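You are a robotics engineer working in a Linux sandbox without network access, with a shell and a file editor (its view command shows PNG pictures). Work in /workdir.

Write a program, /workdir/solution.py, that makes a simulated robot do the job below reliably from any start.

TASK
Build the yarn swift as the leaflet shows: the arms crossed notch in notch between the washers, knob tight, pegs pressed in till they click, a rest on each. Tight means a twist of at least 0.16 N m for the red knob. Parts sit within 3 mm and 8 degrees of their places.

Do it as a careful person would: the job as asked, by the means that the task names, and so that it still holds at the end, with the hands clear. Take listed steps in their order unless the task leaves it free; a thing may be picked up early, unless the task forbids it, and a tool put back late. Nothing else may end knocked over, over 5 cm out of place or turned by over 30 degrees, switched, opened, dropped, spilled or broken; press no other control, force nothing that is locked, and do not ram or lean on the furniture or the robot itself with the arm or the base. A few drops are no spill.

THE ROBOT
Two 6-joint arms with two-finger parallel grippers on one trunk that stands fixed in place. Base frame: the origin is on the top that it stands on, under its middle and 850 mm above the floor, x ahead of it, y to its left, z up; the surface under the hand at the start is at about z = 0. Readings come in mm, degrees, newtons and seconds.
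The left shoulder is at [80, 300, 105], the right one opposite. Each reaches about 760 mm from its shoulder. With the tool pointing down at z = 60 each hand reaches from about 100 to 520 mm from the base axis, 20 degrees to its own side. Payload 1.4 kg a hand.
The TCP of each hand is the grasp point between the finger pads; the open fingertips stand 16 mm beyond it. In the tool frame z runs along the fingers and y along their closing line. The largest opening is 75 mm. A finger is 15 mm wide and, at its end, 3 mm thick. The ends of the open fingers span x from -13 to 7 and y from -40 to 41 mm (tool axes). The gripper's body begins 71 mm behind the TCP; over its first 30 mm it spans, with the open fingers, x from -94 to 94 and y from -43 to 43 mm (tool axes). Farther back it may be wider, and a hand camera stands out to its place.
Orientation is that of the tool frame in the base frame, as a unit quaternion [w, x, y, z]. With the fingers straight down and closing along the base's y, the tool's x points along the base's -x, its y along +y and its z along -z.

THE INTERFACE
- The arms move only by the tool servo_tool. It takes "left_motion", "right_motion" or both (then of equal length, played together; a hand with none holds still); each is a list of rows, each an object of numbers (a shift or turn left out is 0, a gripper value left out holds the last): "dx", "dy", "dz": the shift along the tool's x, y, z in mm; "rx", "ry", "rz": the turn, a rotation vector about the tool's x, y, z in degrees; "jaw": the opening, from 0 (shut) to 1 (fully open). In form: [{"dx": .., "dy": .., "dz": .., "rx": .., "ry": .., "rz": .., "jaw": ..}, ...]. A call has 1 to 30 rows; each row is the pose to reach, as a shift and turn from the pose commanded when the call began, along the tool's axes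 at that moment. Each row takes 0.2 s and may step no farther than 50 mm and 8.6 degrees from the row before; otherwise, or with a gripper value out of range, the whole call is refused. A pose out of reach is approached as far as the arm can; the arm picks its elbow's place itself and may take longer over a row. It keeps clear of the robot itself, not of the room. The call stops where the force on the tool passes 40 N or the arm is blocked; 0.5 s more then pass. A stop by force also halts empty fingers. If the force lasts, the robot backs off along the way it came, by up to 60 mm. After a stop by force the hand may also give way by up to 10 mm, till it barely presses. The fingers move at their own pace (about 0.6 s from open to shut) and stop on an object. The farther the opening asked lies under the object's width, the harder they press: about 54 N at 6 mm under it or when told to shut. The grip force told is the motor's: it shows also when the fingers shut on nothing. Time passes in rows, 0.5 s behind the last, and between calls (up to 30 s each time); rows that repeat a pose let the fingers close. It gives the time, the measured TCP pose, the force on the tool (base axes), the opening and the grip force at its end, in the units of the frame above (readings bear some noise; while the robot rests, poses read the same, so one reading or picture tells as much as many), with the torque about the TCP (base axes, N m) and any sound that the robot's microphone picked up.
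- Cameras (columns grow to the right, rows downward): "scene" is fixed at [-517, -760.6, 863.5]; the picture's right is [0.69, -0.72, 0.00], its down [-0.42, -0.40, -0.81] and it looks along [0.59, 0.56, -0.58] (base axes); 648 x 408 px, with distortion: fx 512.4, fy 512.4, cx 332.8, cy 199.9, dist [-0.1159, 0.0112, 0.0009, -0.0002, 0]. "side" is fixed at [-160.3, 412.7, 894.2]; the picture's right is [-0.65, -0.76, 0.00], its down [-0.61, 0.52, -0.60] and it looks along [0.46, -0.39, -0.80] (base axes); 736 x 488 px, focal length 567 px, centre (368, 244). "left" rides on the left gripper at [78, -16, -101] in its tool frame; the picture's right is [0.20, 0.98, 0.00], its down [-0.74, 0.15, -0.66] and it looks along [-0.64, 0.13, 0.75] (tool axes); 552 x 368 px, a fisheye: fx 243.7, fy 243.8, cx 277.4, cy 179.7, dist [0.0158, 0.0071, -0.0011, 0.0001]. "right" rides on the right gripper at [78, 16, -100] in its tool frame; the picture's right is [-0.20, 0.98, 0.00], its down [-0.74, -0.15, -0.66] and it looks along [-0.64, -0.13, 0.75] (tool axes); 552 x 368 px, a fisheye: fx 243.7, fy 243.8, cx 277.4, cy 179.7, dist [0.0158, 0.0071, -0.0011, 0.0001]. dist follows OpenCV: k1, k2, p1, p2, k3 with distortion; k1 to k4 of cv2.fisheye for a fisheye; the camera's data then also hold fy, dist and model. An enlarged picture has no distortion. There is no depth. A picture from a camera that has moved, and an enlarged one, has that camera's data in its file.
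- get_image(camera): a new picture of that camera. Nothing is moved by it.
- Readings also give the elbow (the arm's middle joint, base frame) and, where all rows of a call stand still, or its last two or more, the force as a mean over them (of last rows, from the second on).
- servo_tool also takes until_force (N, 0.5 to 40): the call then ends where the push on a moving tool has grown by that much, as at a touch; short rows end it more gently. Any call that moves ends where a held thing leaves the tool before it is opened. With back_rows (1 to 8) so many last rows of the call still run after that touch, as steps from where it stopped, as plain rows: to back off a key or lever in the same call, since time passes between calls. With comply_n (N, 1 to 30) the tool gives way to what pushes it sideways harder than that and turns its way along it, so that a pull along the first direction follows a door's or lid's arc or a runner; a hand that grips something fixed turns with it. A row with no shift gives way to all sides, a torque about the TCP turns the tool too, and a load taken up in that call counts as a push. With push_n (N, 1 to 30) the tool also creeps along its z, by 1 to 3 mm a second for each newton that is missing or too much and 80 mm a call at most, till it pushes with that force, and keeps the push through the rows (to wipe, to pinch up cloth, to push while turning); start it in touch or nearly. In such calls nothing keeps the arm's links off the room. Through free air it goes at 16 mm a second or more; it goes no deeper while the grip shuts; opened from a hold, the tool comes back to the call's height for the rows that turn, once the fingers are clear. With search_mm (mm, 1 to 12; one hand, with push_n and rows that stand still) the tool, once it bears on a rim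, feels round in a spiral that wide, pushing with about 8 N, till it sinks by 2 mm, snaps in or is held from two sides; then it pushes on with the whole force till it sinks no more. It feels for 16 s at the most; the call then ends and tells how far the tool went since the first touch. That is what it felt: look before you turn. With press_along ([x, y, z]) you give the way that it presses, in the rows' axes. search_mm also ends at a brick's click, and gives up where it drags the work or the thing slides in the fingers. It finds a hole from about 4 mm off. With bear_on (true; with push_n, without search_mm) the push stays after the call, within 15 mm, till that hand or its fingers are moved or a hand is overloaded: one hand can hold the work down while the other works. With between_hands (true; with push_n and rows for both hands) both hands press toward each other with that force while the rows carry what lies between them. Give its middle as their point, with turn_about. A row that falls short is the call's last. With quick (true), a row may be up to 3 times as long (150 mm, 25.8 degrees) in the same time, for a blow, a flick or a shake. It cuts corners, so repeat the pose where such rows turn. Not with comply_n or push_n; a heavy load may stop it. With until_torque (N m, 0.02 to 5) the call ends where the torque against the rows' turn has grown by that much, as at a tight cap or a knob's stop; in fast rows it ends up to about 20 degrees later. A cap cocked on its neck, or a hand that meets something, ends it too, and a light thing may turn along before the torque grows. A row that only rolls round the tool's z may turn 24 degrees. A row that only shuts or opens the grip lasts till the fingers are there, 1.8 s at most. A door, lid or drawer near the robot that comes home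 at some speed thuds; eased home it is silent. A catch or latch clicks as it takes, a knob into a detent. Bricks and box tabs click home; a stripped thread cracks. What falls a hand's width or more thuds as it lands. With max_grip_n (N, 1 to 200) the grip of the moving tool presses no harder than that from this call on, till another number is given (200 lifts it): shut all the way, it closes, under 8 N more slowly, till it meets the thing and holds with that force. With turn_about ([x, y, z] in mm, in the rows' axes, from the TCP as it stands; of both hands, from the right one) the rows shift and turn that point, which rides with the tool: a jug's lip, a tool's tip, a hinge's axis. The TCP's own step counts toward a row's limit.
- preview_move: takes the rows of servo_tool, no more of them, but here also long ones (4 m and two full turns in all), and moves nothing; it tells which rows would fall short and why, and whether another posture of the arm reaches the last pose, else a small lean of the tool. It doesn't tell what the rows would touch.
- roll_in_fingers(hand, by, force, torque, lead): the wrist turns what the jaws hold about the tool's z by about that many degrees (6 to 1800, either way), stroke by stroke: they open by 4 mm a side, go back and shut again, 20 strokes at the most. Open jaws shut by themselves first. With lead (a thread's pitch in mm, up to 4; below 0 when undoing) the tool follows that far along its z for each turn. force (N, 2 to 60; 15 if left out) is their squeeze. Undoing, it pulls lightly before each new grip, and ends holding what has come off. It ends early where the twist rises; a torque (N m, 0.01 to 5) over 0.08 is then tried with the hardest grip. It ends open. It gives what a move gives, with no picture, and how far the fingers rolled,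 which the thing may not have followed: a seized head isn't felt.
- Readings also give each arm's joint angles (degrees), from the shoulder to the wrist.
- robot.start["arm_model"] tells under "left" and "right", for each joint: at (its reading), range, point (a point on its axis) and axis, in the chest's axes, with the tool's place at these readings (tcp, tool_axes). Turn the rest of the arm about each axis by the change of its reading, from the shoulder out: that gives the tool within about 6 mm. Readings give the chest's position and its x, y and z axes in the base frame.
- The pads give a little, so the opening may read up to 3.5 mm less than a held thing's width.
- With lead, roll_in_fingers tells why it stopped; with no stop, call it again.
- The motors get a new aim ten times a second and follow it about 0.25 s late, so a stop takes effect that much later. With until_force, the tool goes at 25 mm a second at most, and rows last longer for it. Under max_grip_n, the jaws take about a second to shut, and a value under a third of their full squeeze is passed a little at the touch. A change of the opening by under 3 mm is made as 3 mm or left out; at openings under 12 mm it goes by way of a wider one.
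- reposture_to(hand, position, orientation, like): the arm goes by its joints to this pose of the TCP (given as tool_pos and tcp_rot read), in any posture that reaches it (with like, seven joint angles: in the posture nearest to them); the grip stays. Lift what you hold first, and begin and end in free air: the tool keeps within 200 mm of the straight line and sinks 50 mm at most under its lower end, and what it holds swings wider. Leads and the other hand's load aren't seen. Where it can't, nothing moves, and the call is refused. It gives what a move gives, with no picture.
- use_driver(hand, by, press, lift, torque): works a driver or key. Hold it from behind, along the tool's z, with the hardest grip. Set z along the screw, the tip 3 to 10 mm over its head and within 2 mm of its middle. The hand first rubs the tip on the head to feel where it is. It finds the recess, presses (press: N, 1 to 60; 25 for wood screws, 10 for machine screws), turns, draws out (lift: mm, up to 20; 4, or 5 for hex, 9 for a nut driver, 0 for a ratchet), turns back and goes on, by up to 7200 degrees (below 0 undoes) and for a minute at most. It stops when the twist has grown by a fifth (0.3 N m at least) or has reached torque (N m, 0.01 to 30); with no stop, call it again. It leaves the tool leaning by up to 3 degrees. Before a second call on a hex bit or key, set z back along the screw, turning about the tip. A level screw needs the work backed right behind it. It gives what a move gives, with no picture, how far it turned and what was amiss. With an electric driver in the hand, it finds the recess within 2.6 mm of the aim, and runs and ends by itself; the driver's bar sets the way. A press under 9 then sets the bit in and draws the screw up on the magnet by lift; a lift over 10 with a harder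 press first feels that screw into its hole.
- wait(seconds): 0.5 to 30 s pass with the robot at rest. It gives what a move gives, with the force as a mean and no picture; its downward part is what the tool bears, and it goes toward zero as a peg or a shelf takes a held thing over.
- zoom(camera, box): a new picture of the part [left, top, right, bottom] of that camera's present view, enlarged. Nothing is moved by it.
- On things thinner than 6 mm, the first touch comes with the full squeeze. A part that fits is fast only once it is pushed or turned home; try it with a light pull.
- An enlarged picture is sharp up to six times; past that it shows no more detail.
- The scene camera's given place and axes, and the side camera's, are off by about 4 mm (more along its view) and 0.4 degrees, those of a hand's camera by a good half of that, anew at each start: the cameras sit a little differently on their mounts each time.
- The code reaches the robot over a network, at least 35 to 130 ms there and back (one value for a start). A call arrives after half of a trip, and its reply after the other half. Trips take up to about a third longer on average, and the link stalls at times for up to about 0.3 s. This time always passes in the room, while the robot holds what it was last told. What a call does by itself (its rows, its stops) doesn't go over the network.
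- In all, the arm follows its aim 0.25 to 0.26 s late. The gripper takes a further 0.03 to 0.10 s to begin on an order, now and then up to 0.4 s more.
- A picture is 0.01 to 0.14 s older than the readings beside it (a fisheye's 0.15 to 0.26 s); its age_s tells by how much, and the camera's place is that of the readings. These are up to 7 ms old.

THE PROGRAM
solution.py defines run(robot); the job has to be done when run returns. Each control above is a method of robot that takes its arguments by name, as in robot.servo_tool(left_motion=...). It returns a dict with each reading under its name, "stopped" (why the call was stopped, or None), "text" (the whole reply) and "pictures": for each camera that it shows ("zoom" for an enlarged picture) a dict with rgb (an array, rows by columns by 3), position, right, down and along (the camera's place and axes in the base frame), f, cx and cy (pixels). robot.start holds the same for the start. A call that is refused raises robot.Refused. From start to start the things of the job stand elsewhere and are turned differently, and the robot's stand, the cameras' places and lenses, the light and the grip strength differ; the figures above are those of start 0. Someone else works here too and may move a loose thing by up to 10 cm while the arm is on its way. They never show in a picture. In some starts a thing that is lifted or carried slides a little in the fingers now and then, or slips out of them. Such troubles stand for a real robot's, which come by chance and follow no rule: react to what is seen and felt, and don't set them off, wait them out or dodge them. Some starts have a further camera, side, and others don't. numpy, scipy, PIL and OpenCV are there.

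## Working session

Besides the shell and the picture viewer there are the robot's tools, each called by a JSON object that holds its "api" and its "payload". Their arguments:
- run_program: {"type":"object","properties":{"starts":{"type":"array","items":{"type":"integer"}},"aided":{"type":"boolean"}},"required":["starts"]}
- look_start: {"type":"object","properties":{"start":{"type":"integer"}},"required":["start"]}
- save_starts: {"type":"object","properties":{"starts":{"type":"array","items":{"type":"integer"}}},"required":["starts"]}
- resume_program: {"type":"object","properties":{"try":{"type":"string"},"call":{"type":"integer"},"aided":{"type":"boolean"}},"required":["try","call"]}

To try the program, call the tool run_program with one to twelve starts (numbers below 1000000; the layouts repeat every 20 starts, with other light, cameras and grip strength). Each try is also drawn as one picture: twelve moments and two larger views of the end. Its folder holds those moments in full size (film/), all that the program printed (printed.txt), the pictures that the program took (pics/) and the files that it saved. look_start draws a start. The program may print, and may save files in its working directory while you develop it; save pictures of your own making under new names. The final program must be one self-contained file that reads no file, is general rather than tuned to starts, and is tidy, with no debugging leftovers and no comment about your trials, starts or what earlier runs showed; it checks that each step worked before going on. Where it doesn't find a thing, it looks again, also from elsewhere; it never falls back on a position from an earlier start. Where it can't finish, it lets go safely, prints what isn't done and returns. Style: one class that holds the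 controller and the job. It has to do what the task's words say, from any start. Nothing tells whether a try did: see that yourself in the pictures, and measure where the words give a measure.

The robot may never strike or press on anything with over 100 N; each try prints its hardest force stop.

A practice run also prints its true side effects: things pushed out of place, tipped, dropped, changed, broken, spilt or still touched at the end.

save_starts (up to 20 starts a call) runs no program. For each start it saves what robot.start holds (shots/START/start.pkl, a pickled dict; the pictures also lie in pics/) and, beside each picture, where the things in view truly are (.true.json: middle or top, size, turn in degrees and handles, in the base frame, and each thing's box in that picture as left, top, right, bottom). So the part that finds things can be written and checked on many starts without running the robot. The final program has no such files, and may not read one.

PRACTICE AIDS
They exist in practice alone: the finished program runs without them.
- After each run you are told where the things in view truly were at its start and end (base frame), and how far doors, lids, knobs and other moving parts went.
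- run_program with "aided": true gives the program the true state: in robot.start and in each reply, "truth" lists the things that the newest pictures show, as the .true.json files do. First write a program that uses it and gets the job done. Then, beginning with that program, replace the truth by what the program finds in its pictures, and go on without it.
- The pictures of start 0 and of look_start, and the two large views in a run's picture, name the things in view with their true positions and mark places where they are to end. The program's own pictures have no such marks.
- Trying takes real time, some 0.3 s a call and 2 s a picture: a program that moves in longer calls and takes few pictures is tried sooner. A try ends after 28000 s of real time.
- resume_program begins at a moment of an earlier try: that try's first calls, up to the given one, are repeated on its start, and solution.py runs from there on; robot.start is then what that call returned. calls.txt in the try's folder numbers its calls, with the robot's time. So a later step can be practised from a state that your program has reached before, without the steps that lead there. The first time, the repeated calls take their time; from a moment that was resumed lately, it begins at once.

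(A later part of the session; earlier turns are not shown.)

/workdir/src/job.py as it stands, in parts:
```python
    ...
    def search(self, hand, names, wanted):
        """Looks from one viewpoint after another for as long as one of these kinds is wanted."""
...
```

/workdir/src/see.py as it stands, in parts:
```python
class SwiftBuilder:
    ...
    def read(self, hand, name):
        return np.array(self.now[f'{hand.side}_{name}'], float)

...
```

```bash
cd /workdir
cat > dev/sum.py <<'E'
import sys,re,pickle,glob,numpy as np
from types import SimpleNamespace
for d in sorted(glob.glob(f'/workdir/runs/{sys.argv[1]}_start*'),key=lambda d:int(d.split('start')[1])):
    try: L=open(d+'/log.txt').read().split('\n')
    except OSError: print(d,'no log'); continue
    upto=int(sys.argv[2]) if len(sys.argv)>2 else 99
    out=[]; tw=[]; step=-1; last=None
    for l in L:
        w=l.split()
        if not w: continue
        if w[0]=='STEP':
            step=int(w[1]); t=float(w[-1])
            if last: out.append('%.0fs'%(t-last))
            last=t
            if step>=upto: break
            out.append('|%d'%step)
        elif w[0]=='!' and 'torque grew' not in l: out.append('!'+w[1]+':'+('snap' if 'snap' in l else ' '.join(w[3:])[:40]))
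        elif w[0] in('fetch','put','insert','confirm','spot','line_up') and 'False' in l: out.append(w[0]+w[1]+'F')
        elif w[0] in('put_back','wiggle'): out.append(w[0][:3])
        elif w[0]=='turn_cross' and 'True' in l: out.append('T'+w[3])
        elif w[0]=='swing' and w[2] in('-3','-1.5','-2'): tw.append(re.search(r'T \[.*?(\S+) *\]',l).group(1))
        elif w[0]=='tenon': out.append('ten'+w[1])
        elif w[0]=='push' and 'snap' in l: out.append('@'+w[2])
        elif w[0] in('RuntimeError:','Traceback'): out.append(l[:50])
    s=' '.join(out); s=re.sub(r'!\d+:snap ','',s)
    print(d.split('/')[-1][4:],s[:900],'tw',','.join(tw[-4:]))
E
python3 dev/sum.py 027 6
python3 - <<'E'
import pickle
from types import SimpleNamespace
for s in (1,3,4,5,6,7,8,9,14,17):
    D=pickle.load(open(f'/workdir/runs/027_start{s}/log.pkl','rb')); last=None; o=[]
    for v in D['views']:
        for t in v['truth']:
            if t['name']=='swift base':
                c=t['centre']
                if last and max(abs(a-b) for a,b in zip(c,last))>4: o.append((v['n'],c,t['tilt']))
                last=c
    print(s,'step6 at',D['saved'][6][0],o[:4])
E
```

```text
start1 |0 wig 58s |1 51s |2 57s |3 wig 47s |4 43s |5 184s tw 0.35,0.77
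start3 |0 50s |1 56s |2 wig wig wig wig wig wig insert142F wig wig wig wig wig wig insert200F wig 263s |3 50s |4 40s |5 179s tw 0.41,0.55
start4 |0 wig 66s |1 66s |2 wig wig wig 105s |3 44s |4 52s |5 !265:None None ["row 1 (row 1: the arm can't  175s tw 0.49,0.8
start5 |0 wig 60s |1 wig 68s |2 wig 71s |3 49s |4 39s |5 186s tw 0.36,0.38
start6 !4:None None ['row 4 (row 4: joint 4 at its |0 wig 62s |1 wig 76s |2 wig wig 66s |3 41s |4 35s |5 182s tw 0.44,0.88
start7 |0 wig 56s |1 57s |2 wig 59s |3 42s |4 insert150F 53s |5 185s tw 0.36,0.36
start8 |0 66s |1 insert79F insert89F insert98F insert108F insert117F insert127F put127F put insert162F insert173F insert182F insert196F insert206F insert215F put215F put 375s |2 57s |3 46s |4 insert335F 58s |5 178s tw 0.31,0.31,0.38,0.38
start9 !4:None None ['row 2 (row 2: joint 4 at its !11:None None ['row 10 (row 10: joint 4 at i |0 64s |1 62s |2 wig 56s |3 54s |4 53s |5 !167:None None ['row 16 (row 16: joint 4 at i spot253F 191s tw 0.28,0.31,0.34,0.37
start14 |0 wig 57s |1 wig 51s |2 wig wig wig 91s |3 wig wig wig 77s |4 41s |5 188s tw 0.24,0.32,0.34,0.35
start17 |0 wig 65s |1 47s |2 wig 71s |3 46s |4 insert153F insert160F 61s |5 177s tw 0.35,0.37
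1 step6 at 233 []
3 step6 at 357 []
4 step6 at 268 [(306, [226.0, -125.0, 55.0], 4)]
5 step6 at 254 []
6 step6 at 247 []
7 step6 at 252 []
8 step6 at 435 []
9 step6 at 253 [(10, [225.0, 38.0, 50.0], 0), (950, [215.0, 15.0, 50.0], 0)]
14 step6 at 269 []
17 step6 at 258 []
```

```bash
cd /workdir && wc -l src/*.py && cat src/move.py
```

```text
  165 src/core.py
  160 src/find.py
  538 src/job.py
  145 src/move.py
  241 src/see.py
 1249 total
    # Moving

    BAND = np.array([.37, .75, 1, .8, .72, .65])  # how far friction lets each joint trail its aim
    STIFFNESS = np.array([80, 80, 80, 10, 10, 10])  # N m per radian

    def joints(self, hand):
        angles = self.read(hand, 'joint angles')[self.JOINTS]
        return (angles + self.solve(hand, self.read_pose(hand), angles)) / 2

    def tool(self, hand):
        return self.true_tool(hand, self.joints(hand))[0]

    def joints_for(self, hand, pose, near=None):
        """The readings at which the tool truly has this pose."""
        return self.solve(hand, frame(-hand.bias[6:]) @ pose, near) - hand.bias[:6]

    def take_stock(self, hand):
        """Starts the aim afresh from where the arm is."""
        hand.aim, hand.goal, hand.lead, hand.trim = self.read_pose(hand), self.joints(hand), np.zeros(6), np.zeros(6)

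    def command(self, hand, aims, jaw=None, **options):
        """Plays these aims, cut into rows; tells whether they ran to their end."""
        path, pace, self.heard = [hand.aim], 2.5 if options.get('quick') else 1, ''
        for aim in aims:
            last, step = path[-1], inv(path[-1]) @ aim
            rows = int(max(norm(step[:3, 3]) / 45, norm(turn_of(step)) / 8.4) / pace) + 1
            path += [last @ frame(step[:3, 3] * row / rows, turn_of(step) * row / rows) for row in range(1, rows + 1)]
        while len(path) > 1:
            steps = list(takewhile(lambda step: norm(turn_of(step)) < 155, inv(hand.aim) @ np.array(path[1:31])))
            rows = [dict(zip(('dx', 'dy', 'dz', 'rx', 'ry', 'rz'), map(float, [*step[:3, 3], *turn_of(step)])))
                    for step in steps]
            if jaw is not None:
                rows[0]['jaw'] = jaw / 75
            self.now = self.robot.servo_tool(**{f'{hand.side}_motion': rows}, **options)
            self.heard += str(self.now.get('heard') or '')
            path = path[len(rows):]
            hand.aim = path[0]
            if 'measured' in (self.now['stopped'] or '') or 'out of reach' in self.now['text']:
                self.take_stock(hand)
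                return False
        return True

    def drive(self, hand, path, push=0, **options):
        """Goes through these joint angles, leading each joint by its friction, and rests there."""
        aims = []
        for joints in path:
            hand.lead, hand.goal = np.clip(hand.lead + 3 * (joints - hand.goal), -self.BAND, self.BAND), joints
            torques = -push * np.degrees(self.forward(hand, joints)[1][2]) / 1000
            aims.append(self.forward(hand, joints + hand.lead + hand.trim + np.degrees(torques / self.STIFFNESS))[0])
        return self.command(hand, aims + aims[-1:], **options)

    def follow(self, hand, poses, **options):
        path = [hand.goal]
        for pose in poses:
            path.append(self.joints_for(hand, pose, path[-1]))
        return self.drive(hand, path[1:], **options)

    def meant(self, hand):
        """The pose that the tool was last sent to."""
        return self.true_tool(hand, hand.goal)[0]

    def slide(self, hand, shift, pace=2.5, **options):
        """Shifts the tool along a straight line; returns how far above its goal it ends."""
        start, rows = self.meant(hand), int(norm(shift) / pace) + 1
        self.follow(hand, [nudged(start, np.array(shift) * row / rows) for row in range(1, rows + 1)], **options)
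        return self.tool(hand)[2, 3] - start[2, 3] - shift[2]

    def swing(self, hand, about, angle, pace, drop=0, **options):
        """Turns the tool round an upright axis, by pace degrees a row."""
        start, shares = self.meant(hand), np.linspace(0, 1, int(abs(angle) / pace) + 2)[1:]
        return self.follow(hand, [nudged(start, (0, 0, -drop * share), (0, 0, angle * share), about)
                                  for share in shares], **options)

    def settle(self, hand, pose, within=.6):
        """Comes to rest at a pose from above, every joint against its friction as in a descent."""
        joints = self.joints_for(hand, pose, hand.goal)
        back = self.joints_for(hand, nudged(pose, (0, 0, 8)), joints) - joints
        back += np.where(back > -.05, 1, -1) * [1, 1.7, 1.7, 1.7, 1.7, 1.4]
        for gain in (.9, .6, .6, .5, .5):
            self.drive(hand, [joints + back * share for share in (.5, 1, 1, .83, .66, .5, .37, .24, .13, .06, 0)])
            if self.off_by(hand, pose) < within:
                return
            hand.trim = np.clip(hand.trim + gain * (joints - self.joints(hand)), -2, 2)

    def off_by(self, hand, pose):
        """How far the fingertips, or what they hold, lie beside where they would be with the tool at this pose."""
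        points = [(0, 0, 10)] if hand.held is None else carried(hand.held.pose, KINDS[hand.held.name].guides)
        return norm((carried(self.tool(hand), points) - carried(pose, points)) * [1, 1, .3], axis=1).max()

    def set_jaws(self, hand, opening, squeeze=200):
        self.command(hand, [hand.aim] * 3, jaw=opening, max_grip_n=squeeze)

    # Planning

    def obstacles(self, ignored=()):
        skins = [carried(part.pose, part.shape.skin) for part in self.parts if part.hand is None and part not in ignored]
        return cKDTree(np.vstack([np.full((1, 3), 1e4), *skins]))

    def within_reach(self, hand, pose):
        joints = self.joints_for(hand, pose)
        margin = min((joints - hand.limits[:, 0]).min(), (hand.limits[:, 1] - joints).min())
        camera = carried(pose, hand.mount[:3, 3]) - hand.foot
        return (margin > 4 and np.abs(self.true_tool(hand, joints)[0] - pose).max() < .1
                and norm(camera[:2]) > 110 and abs(joints[4] - 90) < 65)

    def best_stance(self, hand, options, rise, skin, ignored=()):
        """Out of (cost, pose) options, the best that stays in reach and clear up to this far above the pose."""
        obstacles, best = self.obstacles(ignored), (np.inf, None)
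        for cost, pose in sorted(options, key=lambda option: option[0]):
            if cost >= best[0]:
                break
            poses = [nudged(pose, (0, 0, up)) for up in (rise, 0, rise / 2)]
            gap = obstacles.query(carried(np.array(poses), skin), distance_upper_bound=22)[0].min()
            cost += (max(0, 22 - gap) / 7) ** 2
            if gap > 2 and cost < best[0] and all(self.within_reach(hand, each) for each in poses[:2]):
                best = cost, pose
        return best

    def turned_from_radial(self, hand, pose):
        return wrapped(heading(-pose[:3, 0]) - heading(pose[:3, 3] - hand.foot))

    def travel(self, hand, pose, opening=None):
        """Goes to a pose through free air, in an arch as high as the things in between demand."""
        skin = gripper_shape(opening or float(self.read(hand, 'width'))).skin
        if hand.held:
            skin = np.vstack([skin, carried(hand.held.pose, hand.held.shape.skin)])
        start, end, obstacles = hand.goal, self.joints_for(hand, pose), self.obstacles()

        def arch(height, edge, steps):
            share = np.linspace(0, 1, steps + 1)[1:, None]
            across = np.clip((share - edge / 2) / (1 - edge), 0, 1)
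            lift = height * np.sin(np.pi / 2 * np.minimum(1, np.minimum(share, 1 - share) / .3))
            return start + (end - start) * across + lift * [0, -1, 0, 0, 0, 0]

        def risk(route):
            points = carried(np.array([self.true_tool(hand, joints)[0] for joints in arch(*route, 24)]), skin)
            gaps = np.minimum(obstacles.query(points, distance_upper_bound=35)[0], points[..., 2] - self.BOARD).min(1)
            return (np.maximum(35 - gaps, 0) ** 3).sum() + 100 * route[0]

        route = min([(0, 0), *product((6, 12, 20, 30), (.2, .45))], key=risk)
        steps = int(np.abs(end - start).max() / 6.5 + route[0] / 3) + 3
        if not self.drive(hand, arch(*route, steps), jaw=opening):
            self.drive(hand, [hand.goal + np.array([0, -6, 0, 0, 0, 0])])
            return False
        return True
```

```bash
cd /workdir && cat src/job.py
```

```text
    # Looking round

    VIEWPOINTS = [((230, 300, 168), 0, 0), ((330, 280, 165), 0, 20), ((215, 140, 168), -48, 0),
                  ((275, 20, 170), -52, 20), ((330, 130, 190), -30, 25), ((200, 10, 190), -65, 20),
                  ((260, 390, 160), 20, 5), ((380, -20, 200), -45, 35)]

    def viewpoint(self, hand, number):
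        (x, y, z), yaw, lean = self.VIEWPOINTS[number]
        side = np.sign(hand.foot[1])
        return pointing((x, side * y, z), side * yaw, lean)

    def picture(self, hand, points=None):
        """A new view from a hand's camera: all of it, or enlarged round these points of the room."""
        if points is None:
            return self.view_of(hand, self.robot.get_image(camera=hand.side)['pictures'][hand.side])
        pixels = self.project(hand.first_view, carried(inv(self.tool(hand) @ hand.mount), points))
        half = np.clip(np.ptp(pixels, axis=0).max() / 2 + 12, 46, 130)
        middle = np.clip((pixels.min(0) + pixels.max(0)) / 2, half, np.array(hand.first_view.image.shape[1::-1]) - half)
        box = [int(edge) for edge in (*(middle - half), *(middle + half))]
        return self.view_of(hand, self.robot.zoom(camera=hand.side, box=box)['pictures']['zoom'])

    def survey(self):
        for hand, names in ((self.left, ['dark arm', 'pale arm', 'washer', 'knob']), (self.right, ['rest', 'peg'])):
            self.slide(hand, (-15, 0, 15), pace=15)
            self.travel(hand, self.viewpoint(hand, 0), 75)
            self.calibrate(self.picture(hand, carried(self.tool(hand), gripper_shape(75).edges[:, :3])))
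            if hand is self.left:
                self.discover(hand.first_view, names[:2])
            self.search(hand, names + ['base'], self.missing)
            self.park(hand)

    def search(self, hand, names, wanted):
        """Looks from one viewpoint after another for as long as one of these kinds is wanted."""
        for number in range(len(self.VIEWPOINTS)):
            if not any(wanted(name) for name in names):
                return
            options = [(up, nudged(self.viewpoint(hand, number), (0, 0, up))) for up in (0, 40)]
            pose = self.best_stance(hand, options, 0, gripper_shape(100).skin)[1] if number else options[0][1]
            if pose is not None:
                self.travel(hand, pose)
                view = self.picture(hand)
                self.discover(view, names)
                self.discover(view, names)

    def park(self, hand):
        if norm(self.meant(hand) - self.viewpoint(hand, 0)) > 25:
            self.travel(hand, self.viewpoint(hand, 0))

    def spot(self, hand, part):
        """Looks whether a part is still about where it was, and finds it anew if it is in the picture."""
        view = self.picture(hand)
        self.track(view, 10, [part, *self.nearby(view, 230)])
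        if not self.is_there(part):
            self.track(view, 45, [part])
            if not self.is_there(part):
                self.relocate(view, part)
            self.track(view, 6, [part, *self.nearby(view, 230)])
        arms = self.mounted('dark arm', 'pale arm')
        if part is self.base and arms and self.is_there(part):
            for spin in (20, -40, 60, -80, 100, -120, 140, -160, 80):
                if max(arm.match * (arm.seen > 40) for arm in arms) > .6:
                    break
                self.spin_cross(spin)
                self.track(view, 10, [part, *self.nearby(view, 230)])
        return self.is_there(part)

    def relocate(self, view, part):
        start, others = part.pose, self.parts
        self.parts = [other for other in others if other is not part and (other.parent is None or part.name != 'base')]
        guesses, self.parts = self.candidates(view, part.name, 3), others
        for guess in guesses:
            self.place(part, guess.pose)
            part.attitude = guess.attitude
            self.track(view, 10, [part])
            if self.is_there(part):
                return
        self.place(part, start)

    @property
    def base(self):
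        return next(part for part in self.parts if part.name == 'base')

    # Planning the steps

    @staticmethod
    def grip(name, yaw, lean):
        """The tool's pose on a part, in the part's frame."""
        sort = KINDS[name]
        return frame(turn=(0, 0, yaw)) @ pointing(sort.spot, 0, lean) @ frame((0, 0, -sort.depth))

    def places(self, name):
        """The free places for such a part: its parent, where its foot goes there, and how far above it enters."""
        if name == 'peg':
            places = [Bag(parent=arm, at=(x, 0, 7), entry=11)
                      for arm in self.mounted('dark arm', 'pale arm') for x in (-112, 112)]
        elif name == 'rest':
            places = [Bag(parent=peg, at=(0, 0, 11), entry=88) for peg in self.mounted('peg')]
        else:
            z = {'washer': 77 if self.mounted('washer') else 50, 'knob': 94.5}.get(name, 59)
            return [Bag(parent=self.base, at=(0, 0, z), entry=(92 if name == 'pale arm' else 101) - z)]
        return [place for place in places if not any(
            part.parent is place.parent and norm(part.seat[:3, 3] - place.at) < 50 for part in self.mounted(name))]

    def lean_cost(self, hand, pose, best=0):
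        return ((self.turned_from_radial(hand, pose) - best) / 45) ** 2

    @staticmethod
    def stretch_cost(hand, point, easy):
        return (max(0, norm((point - hand.foot)[:2]) - easy) / 30) ** 2

    def pick_stance(self, hand, part, lean):
        sort = KINDS[part.name]
        yaws = (0, 180) if 'arm' in part.name else range(0, 360, 15)
        poses = [part.pose @ self.grip(part.name, yaw, lean) for yaw in yaws]
        stretch = self.stretch_cost(hand, part.pose[:3, 3], 330)
        options = [(self.lean_cost(hand, pose) + stretch, pose)
                   for pose in poses if abs(self.turned_from_radial(hand, pose)) < 130]
        return self.best_stance(hand, options, sort.rise + 25, gripper_shape(sort.width + 18).skin, [part])

    def on_place(self, name, place, yaw, up=0):
        """A part's pose this far up the way into its place. At an arm's end it leans as the arm will dip."""
        at = carried(place.parent.pose, np.add(place.at, (0, 0, min(up, place.entry))))
        if name == 'pale arm':
            yaw += wrapped(heading(self.mounted('dark arm')[0].pose[:, 0]) - yaw, 90)
        lean = np.cross(self.base.pose[:3, 3] - at, (0, 0, self.DIP.get(name, 0) / 112))
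        return frame(at + (0, 0, max(0, up - place.entry)), lean) @ frame(turn=(0, 0, yaw))

    def put_stance(self, hand, name, held, place):
        """The cost and tool pose for putting a part, held so in the tool frame, on this place."""
        at = carried(place.parent.pose, place.at)
        yaws, best, weight = np.arange(0, 360, 7.5), 0, 1
        if name == 'dark arm':
            best, weight = -45 * np.sign(hand.foot[1]), 4
        if name == 'pale arm':
            yaws = heading(self.mounted('dark arm')[0].pose[:, 0]) + np.array([-90, 90])
        if name == 'peg':
            yaws, weight = [heading(self.base.pose[:3, 3] - at) - heading(-inv(held)[:3, 0])], 4
        stretch = self.stretch_cost(hand, at, 420 if place.parent is self.base else 320)
        poses = [self.on_place(name, place, yaw) @ inv(held) for yaw in yaws]
        options = [(self.lean_cost(hand, pose, best) * weight + stretch, pose)
                   for pose in poses if abs(self.turned_from_radial(hand, pose)) < 80]
        skin, ignored = gripper_shape(KINDS[name].width + 10).skin, [place.parent]
        if place.parent is self.base:
            ignored += self.mounted()
        if 'arm' in name:
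            skin = np.vstack([skin, carried(held, KINDS[name].shape.skin)])
        return self.best_stance(hand, options, place.entry + 14, skin, ignored)

    def best_place(self, hand, name, held):
        return min(((*self.put_stance(hand, name, held, place), place) for place in self.places(name)),
                   key=lambda option: option[0])

    def plan(self, name):
        """The cheapest way to mount a part of this kind, as (cost, hand, part, lean)."""
        best = np.inf, None, None, None
        for part in sorted(self.loose(name), key=lambda part: norm(part.pose[:3, 3] - self.base.pose[:3, 3])):
            for hand, (rank, lean) in product((self.left, self.right), enumerate(KINDS[name].leans)):
                if rank < best[0] and norm(part.pose[:3, 3] - hand.foot) < 540:
                    cost = self.best_place(hand, name, inv(self.grip(name, 0, lean)))[0]
                    if cost < np.inf:
                        cost += self.pick_stance(hand, part, lean)[0] + 2 * rank
                    best = min(best, (cost, hand, part, lean), key=lambda option: option[0])
            if best[0] < np.inf:
                break
        return best

    # Handling

    def holds(self, hand, name):
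        return abs(self.read(hand, 'width') - KINDS[name].width) < 5 and self.read(hand, 'grasp_force') > 3

    def line_up(self, hand, goal, watched, points, within):
        """Settles at the goal, a function of the parts' poses, till a close look agrees."""
        for _ in range(5):
            self.settle(hand, goal(), min(within * .8, 2))
            self.track(self.picture(hand, points()), 4, watched)
            if not self.is_there(watched[0]):
                return False
            if self.off_by(hand, goal()) < within:
                break
        return True

    def fetch(self, hand, part, lean):
        """Picks a loose part up; tells whether the hand holds it."""
        sort = KINDS[part.name]
        for _ in range(3):
            pose = self.pick_stance(hand, part, lean)[1]
            if pose is None:
                return False
            grip = inv(part.pose) @ pose
            self.travel(hand, nudged(pose, (0, 0, sort.rise + 25)), sort.width + 18)
            if not self.spot(hand, part):
                self.parts.remove(part)
                return False
            if norm((part.pose @ grip - pose)[:3, 3]) < 18:
                break
        points = part.shape.skin[np.abs(part.shape.skin[:, 0]) < 60]
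        if not self.line_up(hand, lambda: nudged(part.pose @ grip, (0, 0, sort.rise)), [part],
                            lambda: carried(part.pose, points), 1.5):
            return False
        self.slide(hand, (0, 0, (part.pose @ grip - self.tool(hand))[2, 3]))
        gripped = self.tool(hand)
        self.set_jaws(hand, 0, sort.squeeze)
        if self.holds(hand, part.name):
            part.origin = part.pose
            part.pose = part.seat = frame((inv(gripped) @ part.pose - inv(grip))[:3, 3] * [1, 0, 1]) @ inv(grip)
            hand.held, part.hand, part.play = part, hand, self.HELD
            self.slide(hand, (0, 0, 14), pace=4)
            self.slide(hand, (0, 0, sort.rise), pace=10)
        return self.still_held(hand)

    def still_held(self, hand):
        if hand.held and self.holds(hand, hand.held.name):
            return True
        if hand.held:
            self.parts.remove(hand.held)
        hand.held = None
        self.set_jaws(hand, 60)
        self.slide(hand, (0, 0, 25), pace=10)
        return False

    def put(self, hand):
        """Puts the held part on its place; tells whether it was let go there."""
        part = hand.held
        for attempt in range(6):
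            _, pose, place = self.best_place(hand, part.name, part.pose)
            if pose is None:
                return False
            yaw, parent = heading((pose @ part.pose)[:, 0]), place.parent

            def above(up):
                return self.on_place(part.name, place, yaw, up) @ inv(part.pose)

            def beside(up):
                return nudged(above(place.entry + up), self.sidestep(hand, place, above(place.entry), up))

            def points():
                return np.vstack([carried(parent.pose, np.add(place.at, [*ring(32, 0), *ring(9, place.entry)])),
                                  carried(self.tool(hand) @ part.pose, ring(22, 10))])

            self.travel(hand, beside(16))
            if not self.still_held(hand):
                return False
            if not self.spot(hand, self.base) or self.off_by(hand, beside(16)) > 25:
                continue
            hides = part.name in ('dark arm', 'pale arm', 'rest')
            within = 5 if hides else .8 if part.name == 'peg' else 1.1
            if not self.line_up(hand, lambda: beside(6), [parent, part, self.base, *self.mounted()], points, within):
                continue
            if hides:
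                self.follow(hand, [beside(12), above(place.entry + 12)])
                self.settle(hand, above(place.entry + 6), .7)
            if not self.still_held(hand):
                return False
            if self.insert(hand, part, place, above):
                self.let_go(hand, place)
                return True
        return False

    def sidestep(self, hand, place, pose, up):
        """Where to wait beside the way in: off a post that the part would hide; a peg on the line of sight."""
        if hand.held.name in ('dark arm', 'pale arm', 'rest'):
            return -34 * np.sign(hand.mount[1, 3]) * pose[:3, 1]
        if hand.held.name != 'peg':
            return np.zeros(3)
        sight = pose[:3, :3] @ (hand.mount - hand.held.pose)[:3, 3]
        return sight / sight[2] * [1, 1, 0] * (min(up, 6) + 1)

    def let_go(self, hand, place):
        """Opens the fingers on a part that sits in its place, and rises clear."""
        part, parent, at = hand.held, place.parent, place.at
        yaw = heading((inv(parent.pose) @ self.tool(hand) @ part.pose)[:, 0])
        if part.name == 'pale arm':
            parent, at, yaw = self.mounted('dark arm')[0], (0, 0, 0), 90
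        hand.held, part.hand, part.parent, part.play = None, None, parent, self.SEATED[part.name]
        part.seat = frame(at, (0, 0, yaw))
        part.pose = parent.pose @ part.seat
        self.set_jaws(hand, KINDS[part.name].width + 14)
        self.slide(hand, (0, 0, max(place.entry, KINDS[part.name].rise) + 8), pace=8)

    DIP = {'peg': 2.5, 'rest': 1.5}
    SEATED = {'washer': (.5, .5, .4, 1, 1, 1), 'knob': (.5, .5, 1, 1.5, 1.5, 1), 'peg': (.4, .4, .5, 3, 3, 1),
              'rest': (.5, .5, .5, 2, 2, 1), 'dark arm': (.5, .5, .5, 2.5, 2.5, .5), 'pale arm': (.4, .4, .4, 1.5, 1.5, 1)}

    def lower(self, hand, pose, step=6):
        """Goes down to a pose in short steps, until something holds the tool up; tells whether it got there."""
        least = lag = (self.tool(hand) - self.meant(hand))[2, 3]
        while (way := (self.tool(hand) - pose)[2, 3]) > 1.5 and lag < least + 5:
            shift = np.r_[(pose - self.meant(hand))[:2, 3], -way]
            lag = self.slide(hand, shift * min(1, step / way))
            least = min(least, lag)
        return way < 4

    def rise_to(self, hand, pose):
        self.slide(hand, (0, 0, (pose - self.meant(hand))[2, 3]), pace=5)

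    def wiggle(self, hand):
        """Circles a little, bearing lightly on whatever holds the part up."""
        middle, angles = self.meant(hand), np.radians(np.arange(0, 721, 40))
        self.follow(hand, [nudged(middle, (4.5 * np.cos(angle), 4.5 * np.sin(angle), 2)) for angle in angles] + [middle])

    def square_up(self, hand, above):
        """Turns the pale arm on the spindle till it lies square to the dark one."""
        for _ in range(4):
            self.track(self.picture(hand), 4, [hand.held, *self.family(self.base)])
            twist = turn_of(above(0) @ inv(self.tool(hand)))[2]
            if abs(twist) < .5:
                return
            self.swing(hand, self.base.pose[:3, 3], np.clip(twist, -8, 8), pace=.6)

    def insert(self, hand, part, place, above):
        """Lowers the held part from over its entry on to its seat; backs out if it does not go in."""
        if part.name == 'peg':
            return self.press_peg(hand, place, above)
        if part.name == 'rest':
            if self.lower(hand, above(place.entry - 22)):
                self.lower(hand, above(7), step=12)
                return True
        elif self.lower(hand, above(max(place.entry - 10, -1.5))):
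            for _ in range(6):
                if part.name == 'pale arm':
                    self.square_up(hand, above)
                if part.name == 'knob' or self.lower(hand, above(-.5), step=8):
                    return True
                self.wiggle(hand)
                if self.lower(hand, above(-.5), step=8):
                    return True
                self.rise_to(hand, above(place.entry - 10))
        self.rise_to(hand, above(place.entry + 12))
        return False

    def press_peg(self, hand, place, above):
        """Brings the tenon in along the line of sight, where depth errors do not count, and presses till it clicks."""
        start, aim = self.meant(hand), above(place.entry)
        waiting = nudged(aim, self.sidestep(hand, place, aim, 6) + (0, 0, 6))

        def at(up, side):
            return nudged(start, (aim - waiting)[:3, 3] + self.sidestep(hand, place, aim, side) + (0, 0, up))

        self.follow(hand, [at(up, side) for up, side in ((4, 4), (2, 2), (0, 0), (-2, -2), (-4, -4), (-6, -4), (-8, -4),
                                                         (-10, -3), (-12, -2), (-14, -1))])
        self.follow(hand, [at(-15, -1)] * 2, push=7)
        if self.tenon_depth(hand, place) > 4:
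            for push in range(10, 23, 3):
                if not self.heard:
                    self.follow(hand, [at(-17, -1)] * 2, push=push)
        clicked = bool(self.heard)
        self.follow(hand, [at(-14, -1), at(-11, -1)] if clicked else [at(-10, -1), at(0, -1), at(10, -1)])
        return clicked

    def tenon_depth(self, hand, place):
        """How deep in its hole the held peg seems to be, seen along the hole's axis."""
        arm, peg = place.parent, hand.held
        self.track(self.picture(hand, carried(arm.pose, np.add(place.at, ring(40, 15)))), 4,
                   [peg, self.base, *self.mounted()])
        tip, eye = (carried(inv(arm.pose) @ self.tool(hand), pose[:3, 3]) - place.at for pose in (peg.pose, hand.mount))
        sight = tip - eye
        nearest = tip - sight * (tip[:2] @ sight[:2]) / (sight[:2] @ sight[:2])
        self.debug = tip, nearest, slant(arm.pose), turn_of(inv(arm.pose) @ self.tool(hand) @ peg.pose @ frame(turn=(0, 0, -heading((inv(arm.pose) @ self.tool(hand) @ peg.pose)[:, 0]))))
        return place.entry - nearest[2] if norm(nearest[:2]) < 1.2 else 0

    def mount(self, name):
        for _ in range(8):
            self.seek(name, lambda name: not self.loose(name))
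            if not self.loose(name):
                break
            if name in ('pale arm', 'peg', 'rest'):
                self.bring_round(self.left if name == 'pale arm' else self.right, name)
            _, hand, part, lean = self.plan(name)
            if hand is None:
                break
            self.park(self.other(hand))
            if self.fetch(hand, part, lean) and self.put(hand) and self.confirm(hand, part):
                return
            if hand.held:
                self.put_back(hand)
        raise RuntimeError(f'the {name} could not be mounted')

    def confirm(self, hand, part):
        """Looks whether a part sits where it was put. One that is not seen there is sought elsewhere."""
        self.spot(hand, self.base)
        if not self.matches(part):
            self.track(self.picture(hand, carried(part.pose, part.shape.skin)), 4, self.family(self.base))
        if self.matches(part):
            return True
        self.parts.remove(part)
        self.seek(part.name, self.missing)
        if self.missing(part.name):
            self.parts.append(part)
        return part in self.parts

    def seek(self, name, wanted):
        for hand in (self.right, self.left) if name in ('peg', 'rest') else (self.left, self.right):
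            if wanted(name):
                self.park(self.other(hand))
                self.search(hand, [name], wanted)

    def put_back(self, hand):
        """Sets the held part down where it was taken from."""
        part = hand.held
        pose, rise = part.origin @ inv(part.pose), KINDS[part.name].rise
        self.travel(hand, nudged(pose, (0, 0, rise + 15)))
        self.settle(hand, nudged(pose, (0, 0, 18)))
        self.lower(hand, pose)
        hand.held, part.hand, part.seat, part.pose, part.play = None, None, None, part.origin, self.RESTING
        self.set_jaws(hand, KINDS[part.name].width + 14)
        self.slide(hand, (0, 0, rise + 15), pace=8)

    def other(self, hand):
        return self.right if hand is self.left else self.left

    def bring_round(self, hand, name):
        """Turns the cross until a free place for such a part lies well for this hand."""
        for _ in range(5):
            best = np.inf, 0
            for angle in sorted(range(-180, 181, 15), key=abs):
                effort = 2.5 * bool(angle) + abs(angle) / 120
                if effort < best[0]:
                    self.spin_cross(angle)
                    for rank, lean in enumerate(KINDS[name].leans[:2]):
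                        cost = self.best_place(hand, name, inv(self.grip(name, 0, lean)))[0]
                        best = min(best, (cost + effort + 2 * rank, angle))
                    self.spin_cross(-angle)
            if not best[1] or not any(self.turn_cross(hand, np.clip(best[1], -most, most)) for most in (90, 60, 30)):
                return

    def turn_cross(self, hand, angle):
        """Takes a peg, or a bare end of an arm, loosely between the fingers and leads it round."""
        pegs, axis, options = self.mounted('peg'), self.base.pose[:3, 3], []
        for arm, x in product(self.mounted('dark arm', 'pale arm'), (-112, 112)):
            part = next((peg for peg in pegs if peg.parent is arm and peg.seat[0, 3] * x > 0), arm)
            for yaw, lean in product((0, 180), (15, 28)):
                grip = pointing((x, 0, 10 if part is arm else 85), yaw, lean)
                poses = [nudged(arm.pose @ grip, turn=(0, 0, share * angle), about=axis) for share in (0, .5, 1)]
                skin = gripper_shape(KINDS[part.name].width + 24).skin
                cost = self.best_stance(hand, [(lean / 15, poses[0])], 45, skin, [part])[0]
                if cost < np.inf and all(self.within_reach(hand, nudged(pose, (0, 0, up)))
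                                         for pose in poses[1:] for up in (0, 45)):
                    cost += max(self.lean_cost(hand, pose) + self.stretch_cost(hand, pose[:3, 3], 330) for pose in poses)
                    options.append((cost, part, arm, grip))
        if not any(option[0] < 14 for option in options):
            return False
        _, part, arm, grip = min(options, key=lambda option: option[0])
        width = KINDS[part.name].width
        self.park(self.other(hand))
        self.travel(hand, nudged(arm.pose @ grip, (0, 0, 45)), width + 24)
        if self.spot(hand, self.base) and self.off_by(hand, nudged(arm.pose @ grip, (0, 0, 45))) < 30:
            self.settle(hand, nudged(arm.pose @ grip, (0, 0, 38)), 2)
            if self.slide(hand, (0, 0, -38), pace=5) < 8:
                self.set_jaws(hand, width + 5)
                self.swing(hand, self.base.pose[:3, 3], angle, pace=4)
                self.spin_cross(angle)
                self.set_jaws(hand, width + 24)
            self.slide(hand, (0, 0, 45), pace=9)
            self.spot(hand, self.base)
        return True

    def screwing_stance(self, knob):
        """The hand, its pose on the knob, and how far it can turn each way from there."""
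        options = []
        for hand, lean in product((self.right, self.left), (0, 10, 20, 30)):
            at = knob.pose[:3, 3]
            pose = frame(at) @ self.grip('knob', heading(at - hand.foot), lean)
            if self.within_reach(hand, nudged(pose, (0, 0, 26))):
                back, forth = (sum(10 for _ in takewhile(
                    lambda angle: self.within_reach(hand, nudged(pose, turn=(0, 0, way * angle), about=at)),
                    range(10, 101, 10))) for way in (1, -1))
                options.append((back + forth - 2 * lean, hand, lean, back, forth))
        if not options:
            raise RuntimeError('the knob is out of reach')
        return max(options, key=lambda option: option[0])[1:]

    def tighten(self):
        """Screws the knob down stroke by stroke, then pulls it tight with the full grip."""
        knob = self.mounted('knob')[0]
        hand, lean, back, forth = self.screwing_stance(knob)
        self.park(self.other(hand))

        def over(up, lean=lean):
            at = carried(self.base.pose, knob.seat[:3, 3])
            return frame(at + (0, 0, up)) @ self.grip('knob', heading(at - hand.foot), lean)

        self.travel(hand, over(45, max(lean, 15)), 50)
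        self.spot(hand, self.base)
        self.travel(hand, over(26))
        self.line_up(hand, lambda: over(24), [self.base, *self.mounted()],
                     lambda: carried(self.base.pose, [*ring(45, 70), *ring(15, 118)]), 1.2)
        self.slide(hand, (0, 0, (over(0) - self.tool(hand))[2, 3]))
        axis, firm = self.base.pose[:3, 3], False
        self.swing(hand, axis, back, pace=16, quick=True)
        for _ in range(int(3400 / (back + forth)) + 4):
            start = self.tool(hand)
            self.set_jaws(hand, 0, 200 if firm else 25)
            drop = min((back + forth) / 360 * 1.25, knob.seat[2, 3] - 86)
            if firm and self.pull_tight(hand, axis, min(back + forth, 75)):
                self.set_jaws(hand, 46)
                break
            firm = not firm and not self.swing(hand, axis, -(back + forth), pace=14, drop=drop, quick=True,
                                               until_torque=.13)
            turned = -heading((self.tool(hand) @ inv(start))[:, 0])
            turned = (turned + 20) % 360 - 20
            knob.seat = nudged(knob.seat, (0, 0, -min(turned / 360 * 1.25, knob.seat[2, 3] - 86)))
            self.set_jaws(hand, 46)
            pose = nudged(over(0), turn=(0, 0, back), about=axis)
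            self.follow(hand, [nudged(pose, turn=(0, 0, -angle), about=axis)
                               for angle in np.linspace(turned, 0, int(turned / 18) + 2)], quick=True)
        else:
            raise RuntimeError('the knob did not come tight')
        self.slide(hand, (0, 0, 26), pace=7)
        self.travel(hand, over(50, max(lean, 15)))
        self.spot(hand, self.base)

    def pull_tight(self, hand, axis, most):
        """Turns the knob in small steps, bearing on it so that the base stays put, till the twist is enough."""
        twists = [0]
        while min(twists[-2:]) < self.TIGHT and 3 * len(twists) <= most:
            self.swing(hand, axis, -3, pace=4, push=8)
            twists.append(self.read(hand, 'ft_torque')[2])
        self.drive(hand, [hand.goal])
        return min(twists[-2:]) >= self.TIGHT

    TIGHT = .33  # N m as read: the 0.16 asked for, the wrist's own friction and a margin
    STEPS = ['washer', 'dark arm', 'pale arm', 'washer', 'knob', 'tighten'] + ['peg'] * 4 + ['rest'] * 4

    def build(self):
        self.survey()
        for step in self.STEPS:
            self.do(step)

    def do(self, step):
        if step == 'tighten':
            self.tighten()
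        else:
            self.mount(step)


def run(robot):
    SwiftBuilder(robot).build()
```

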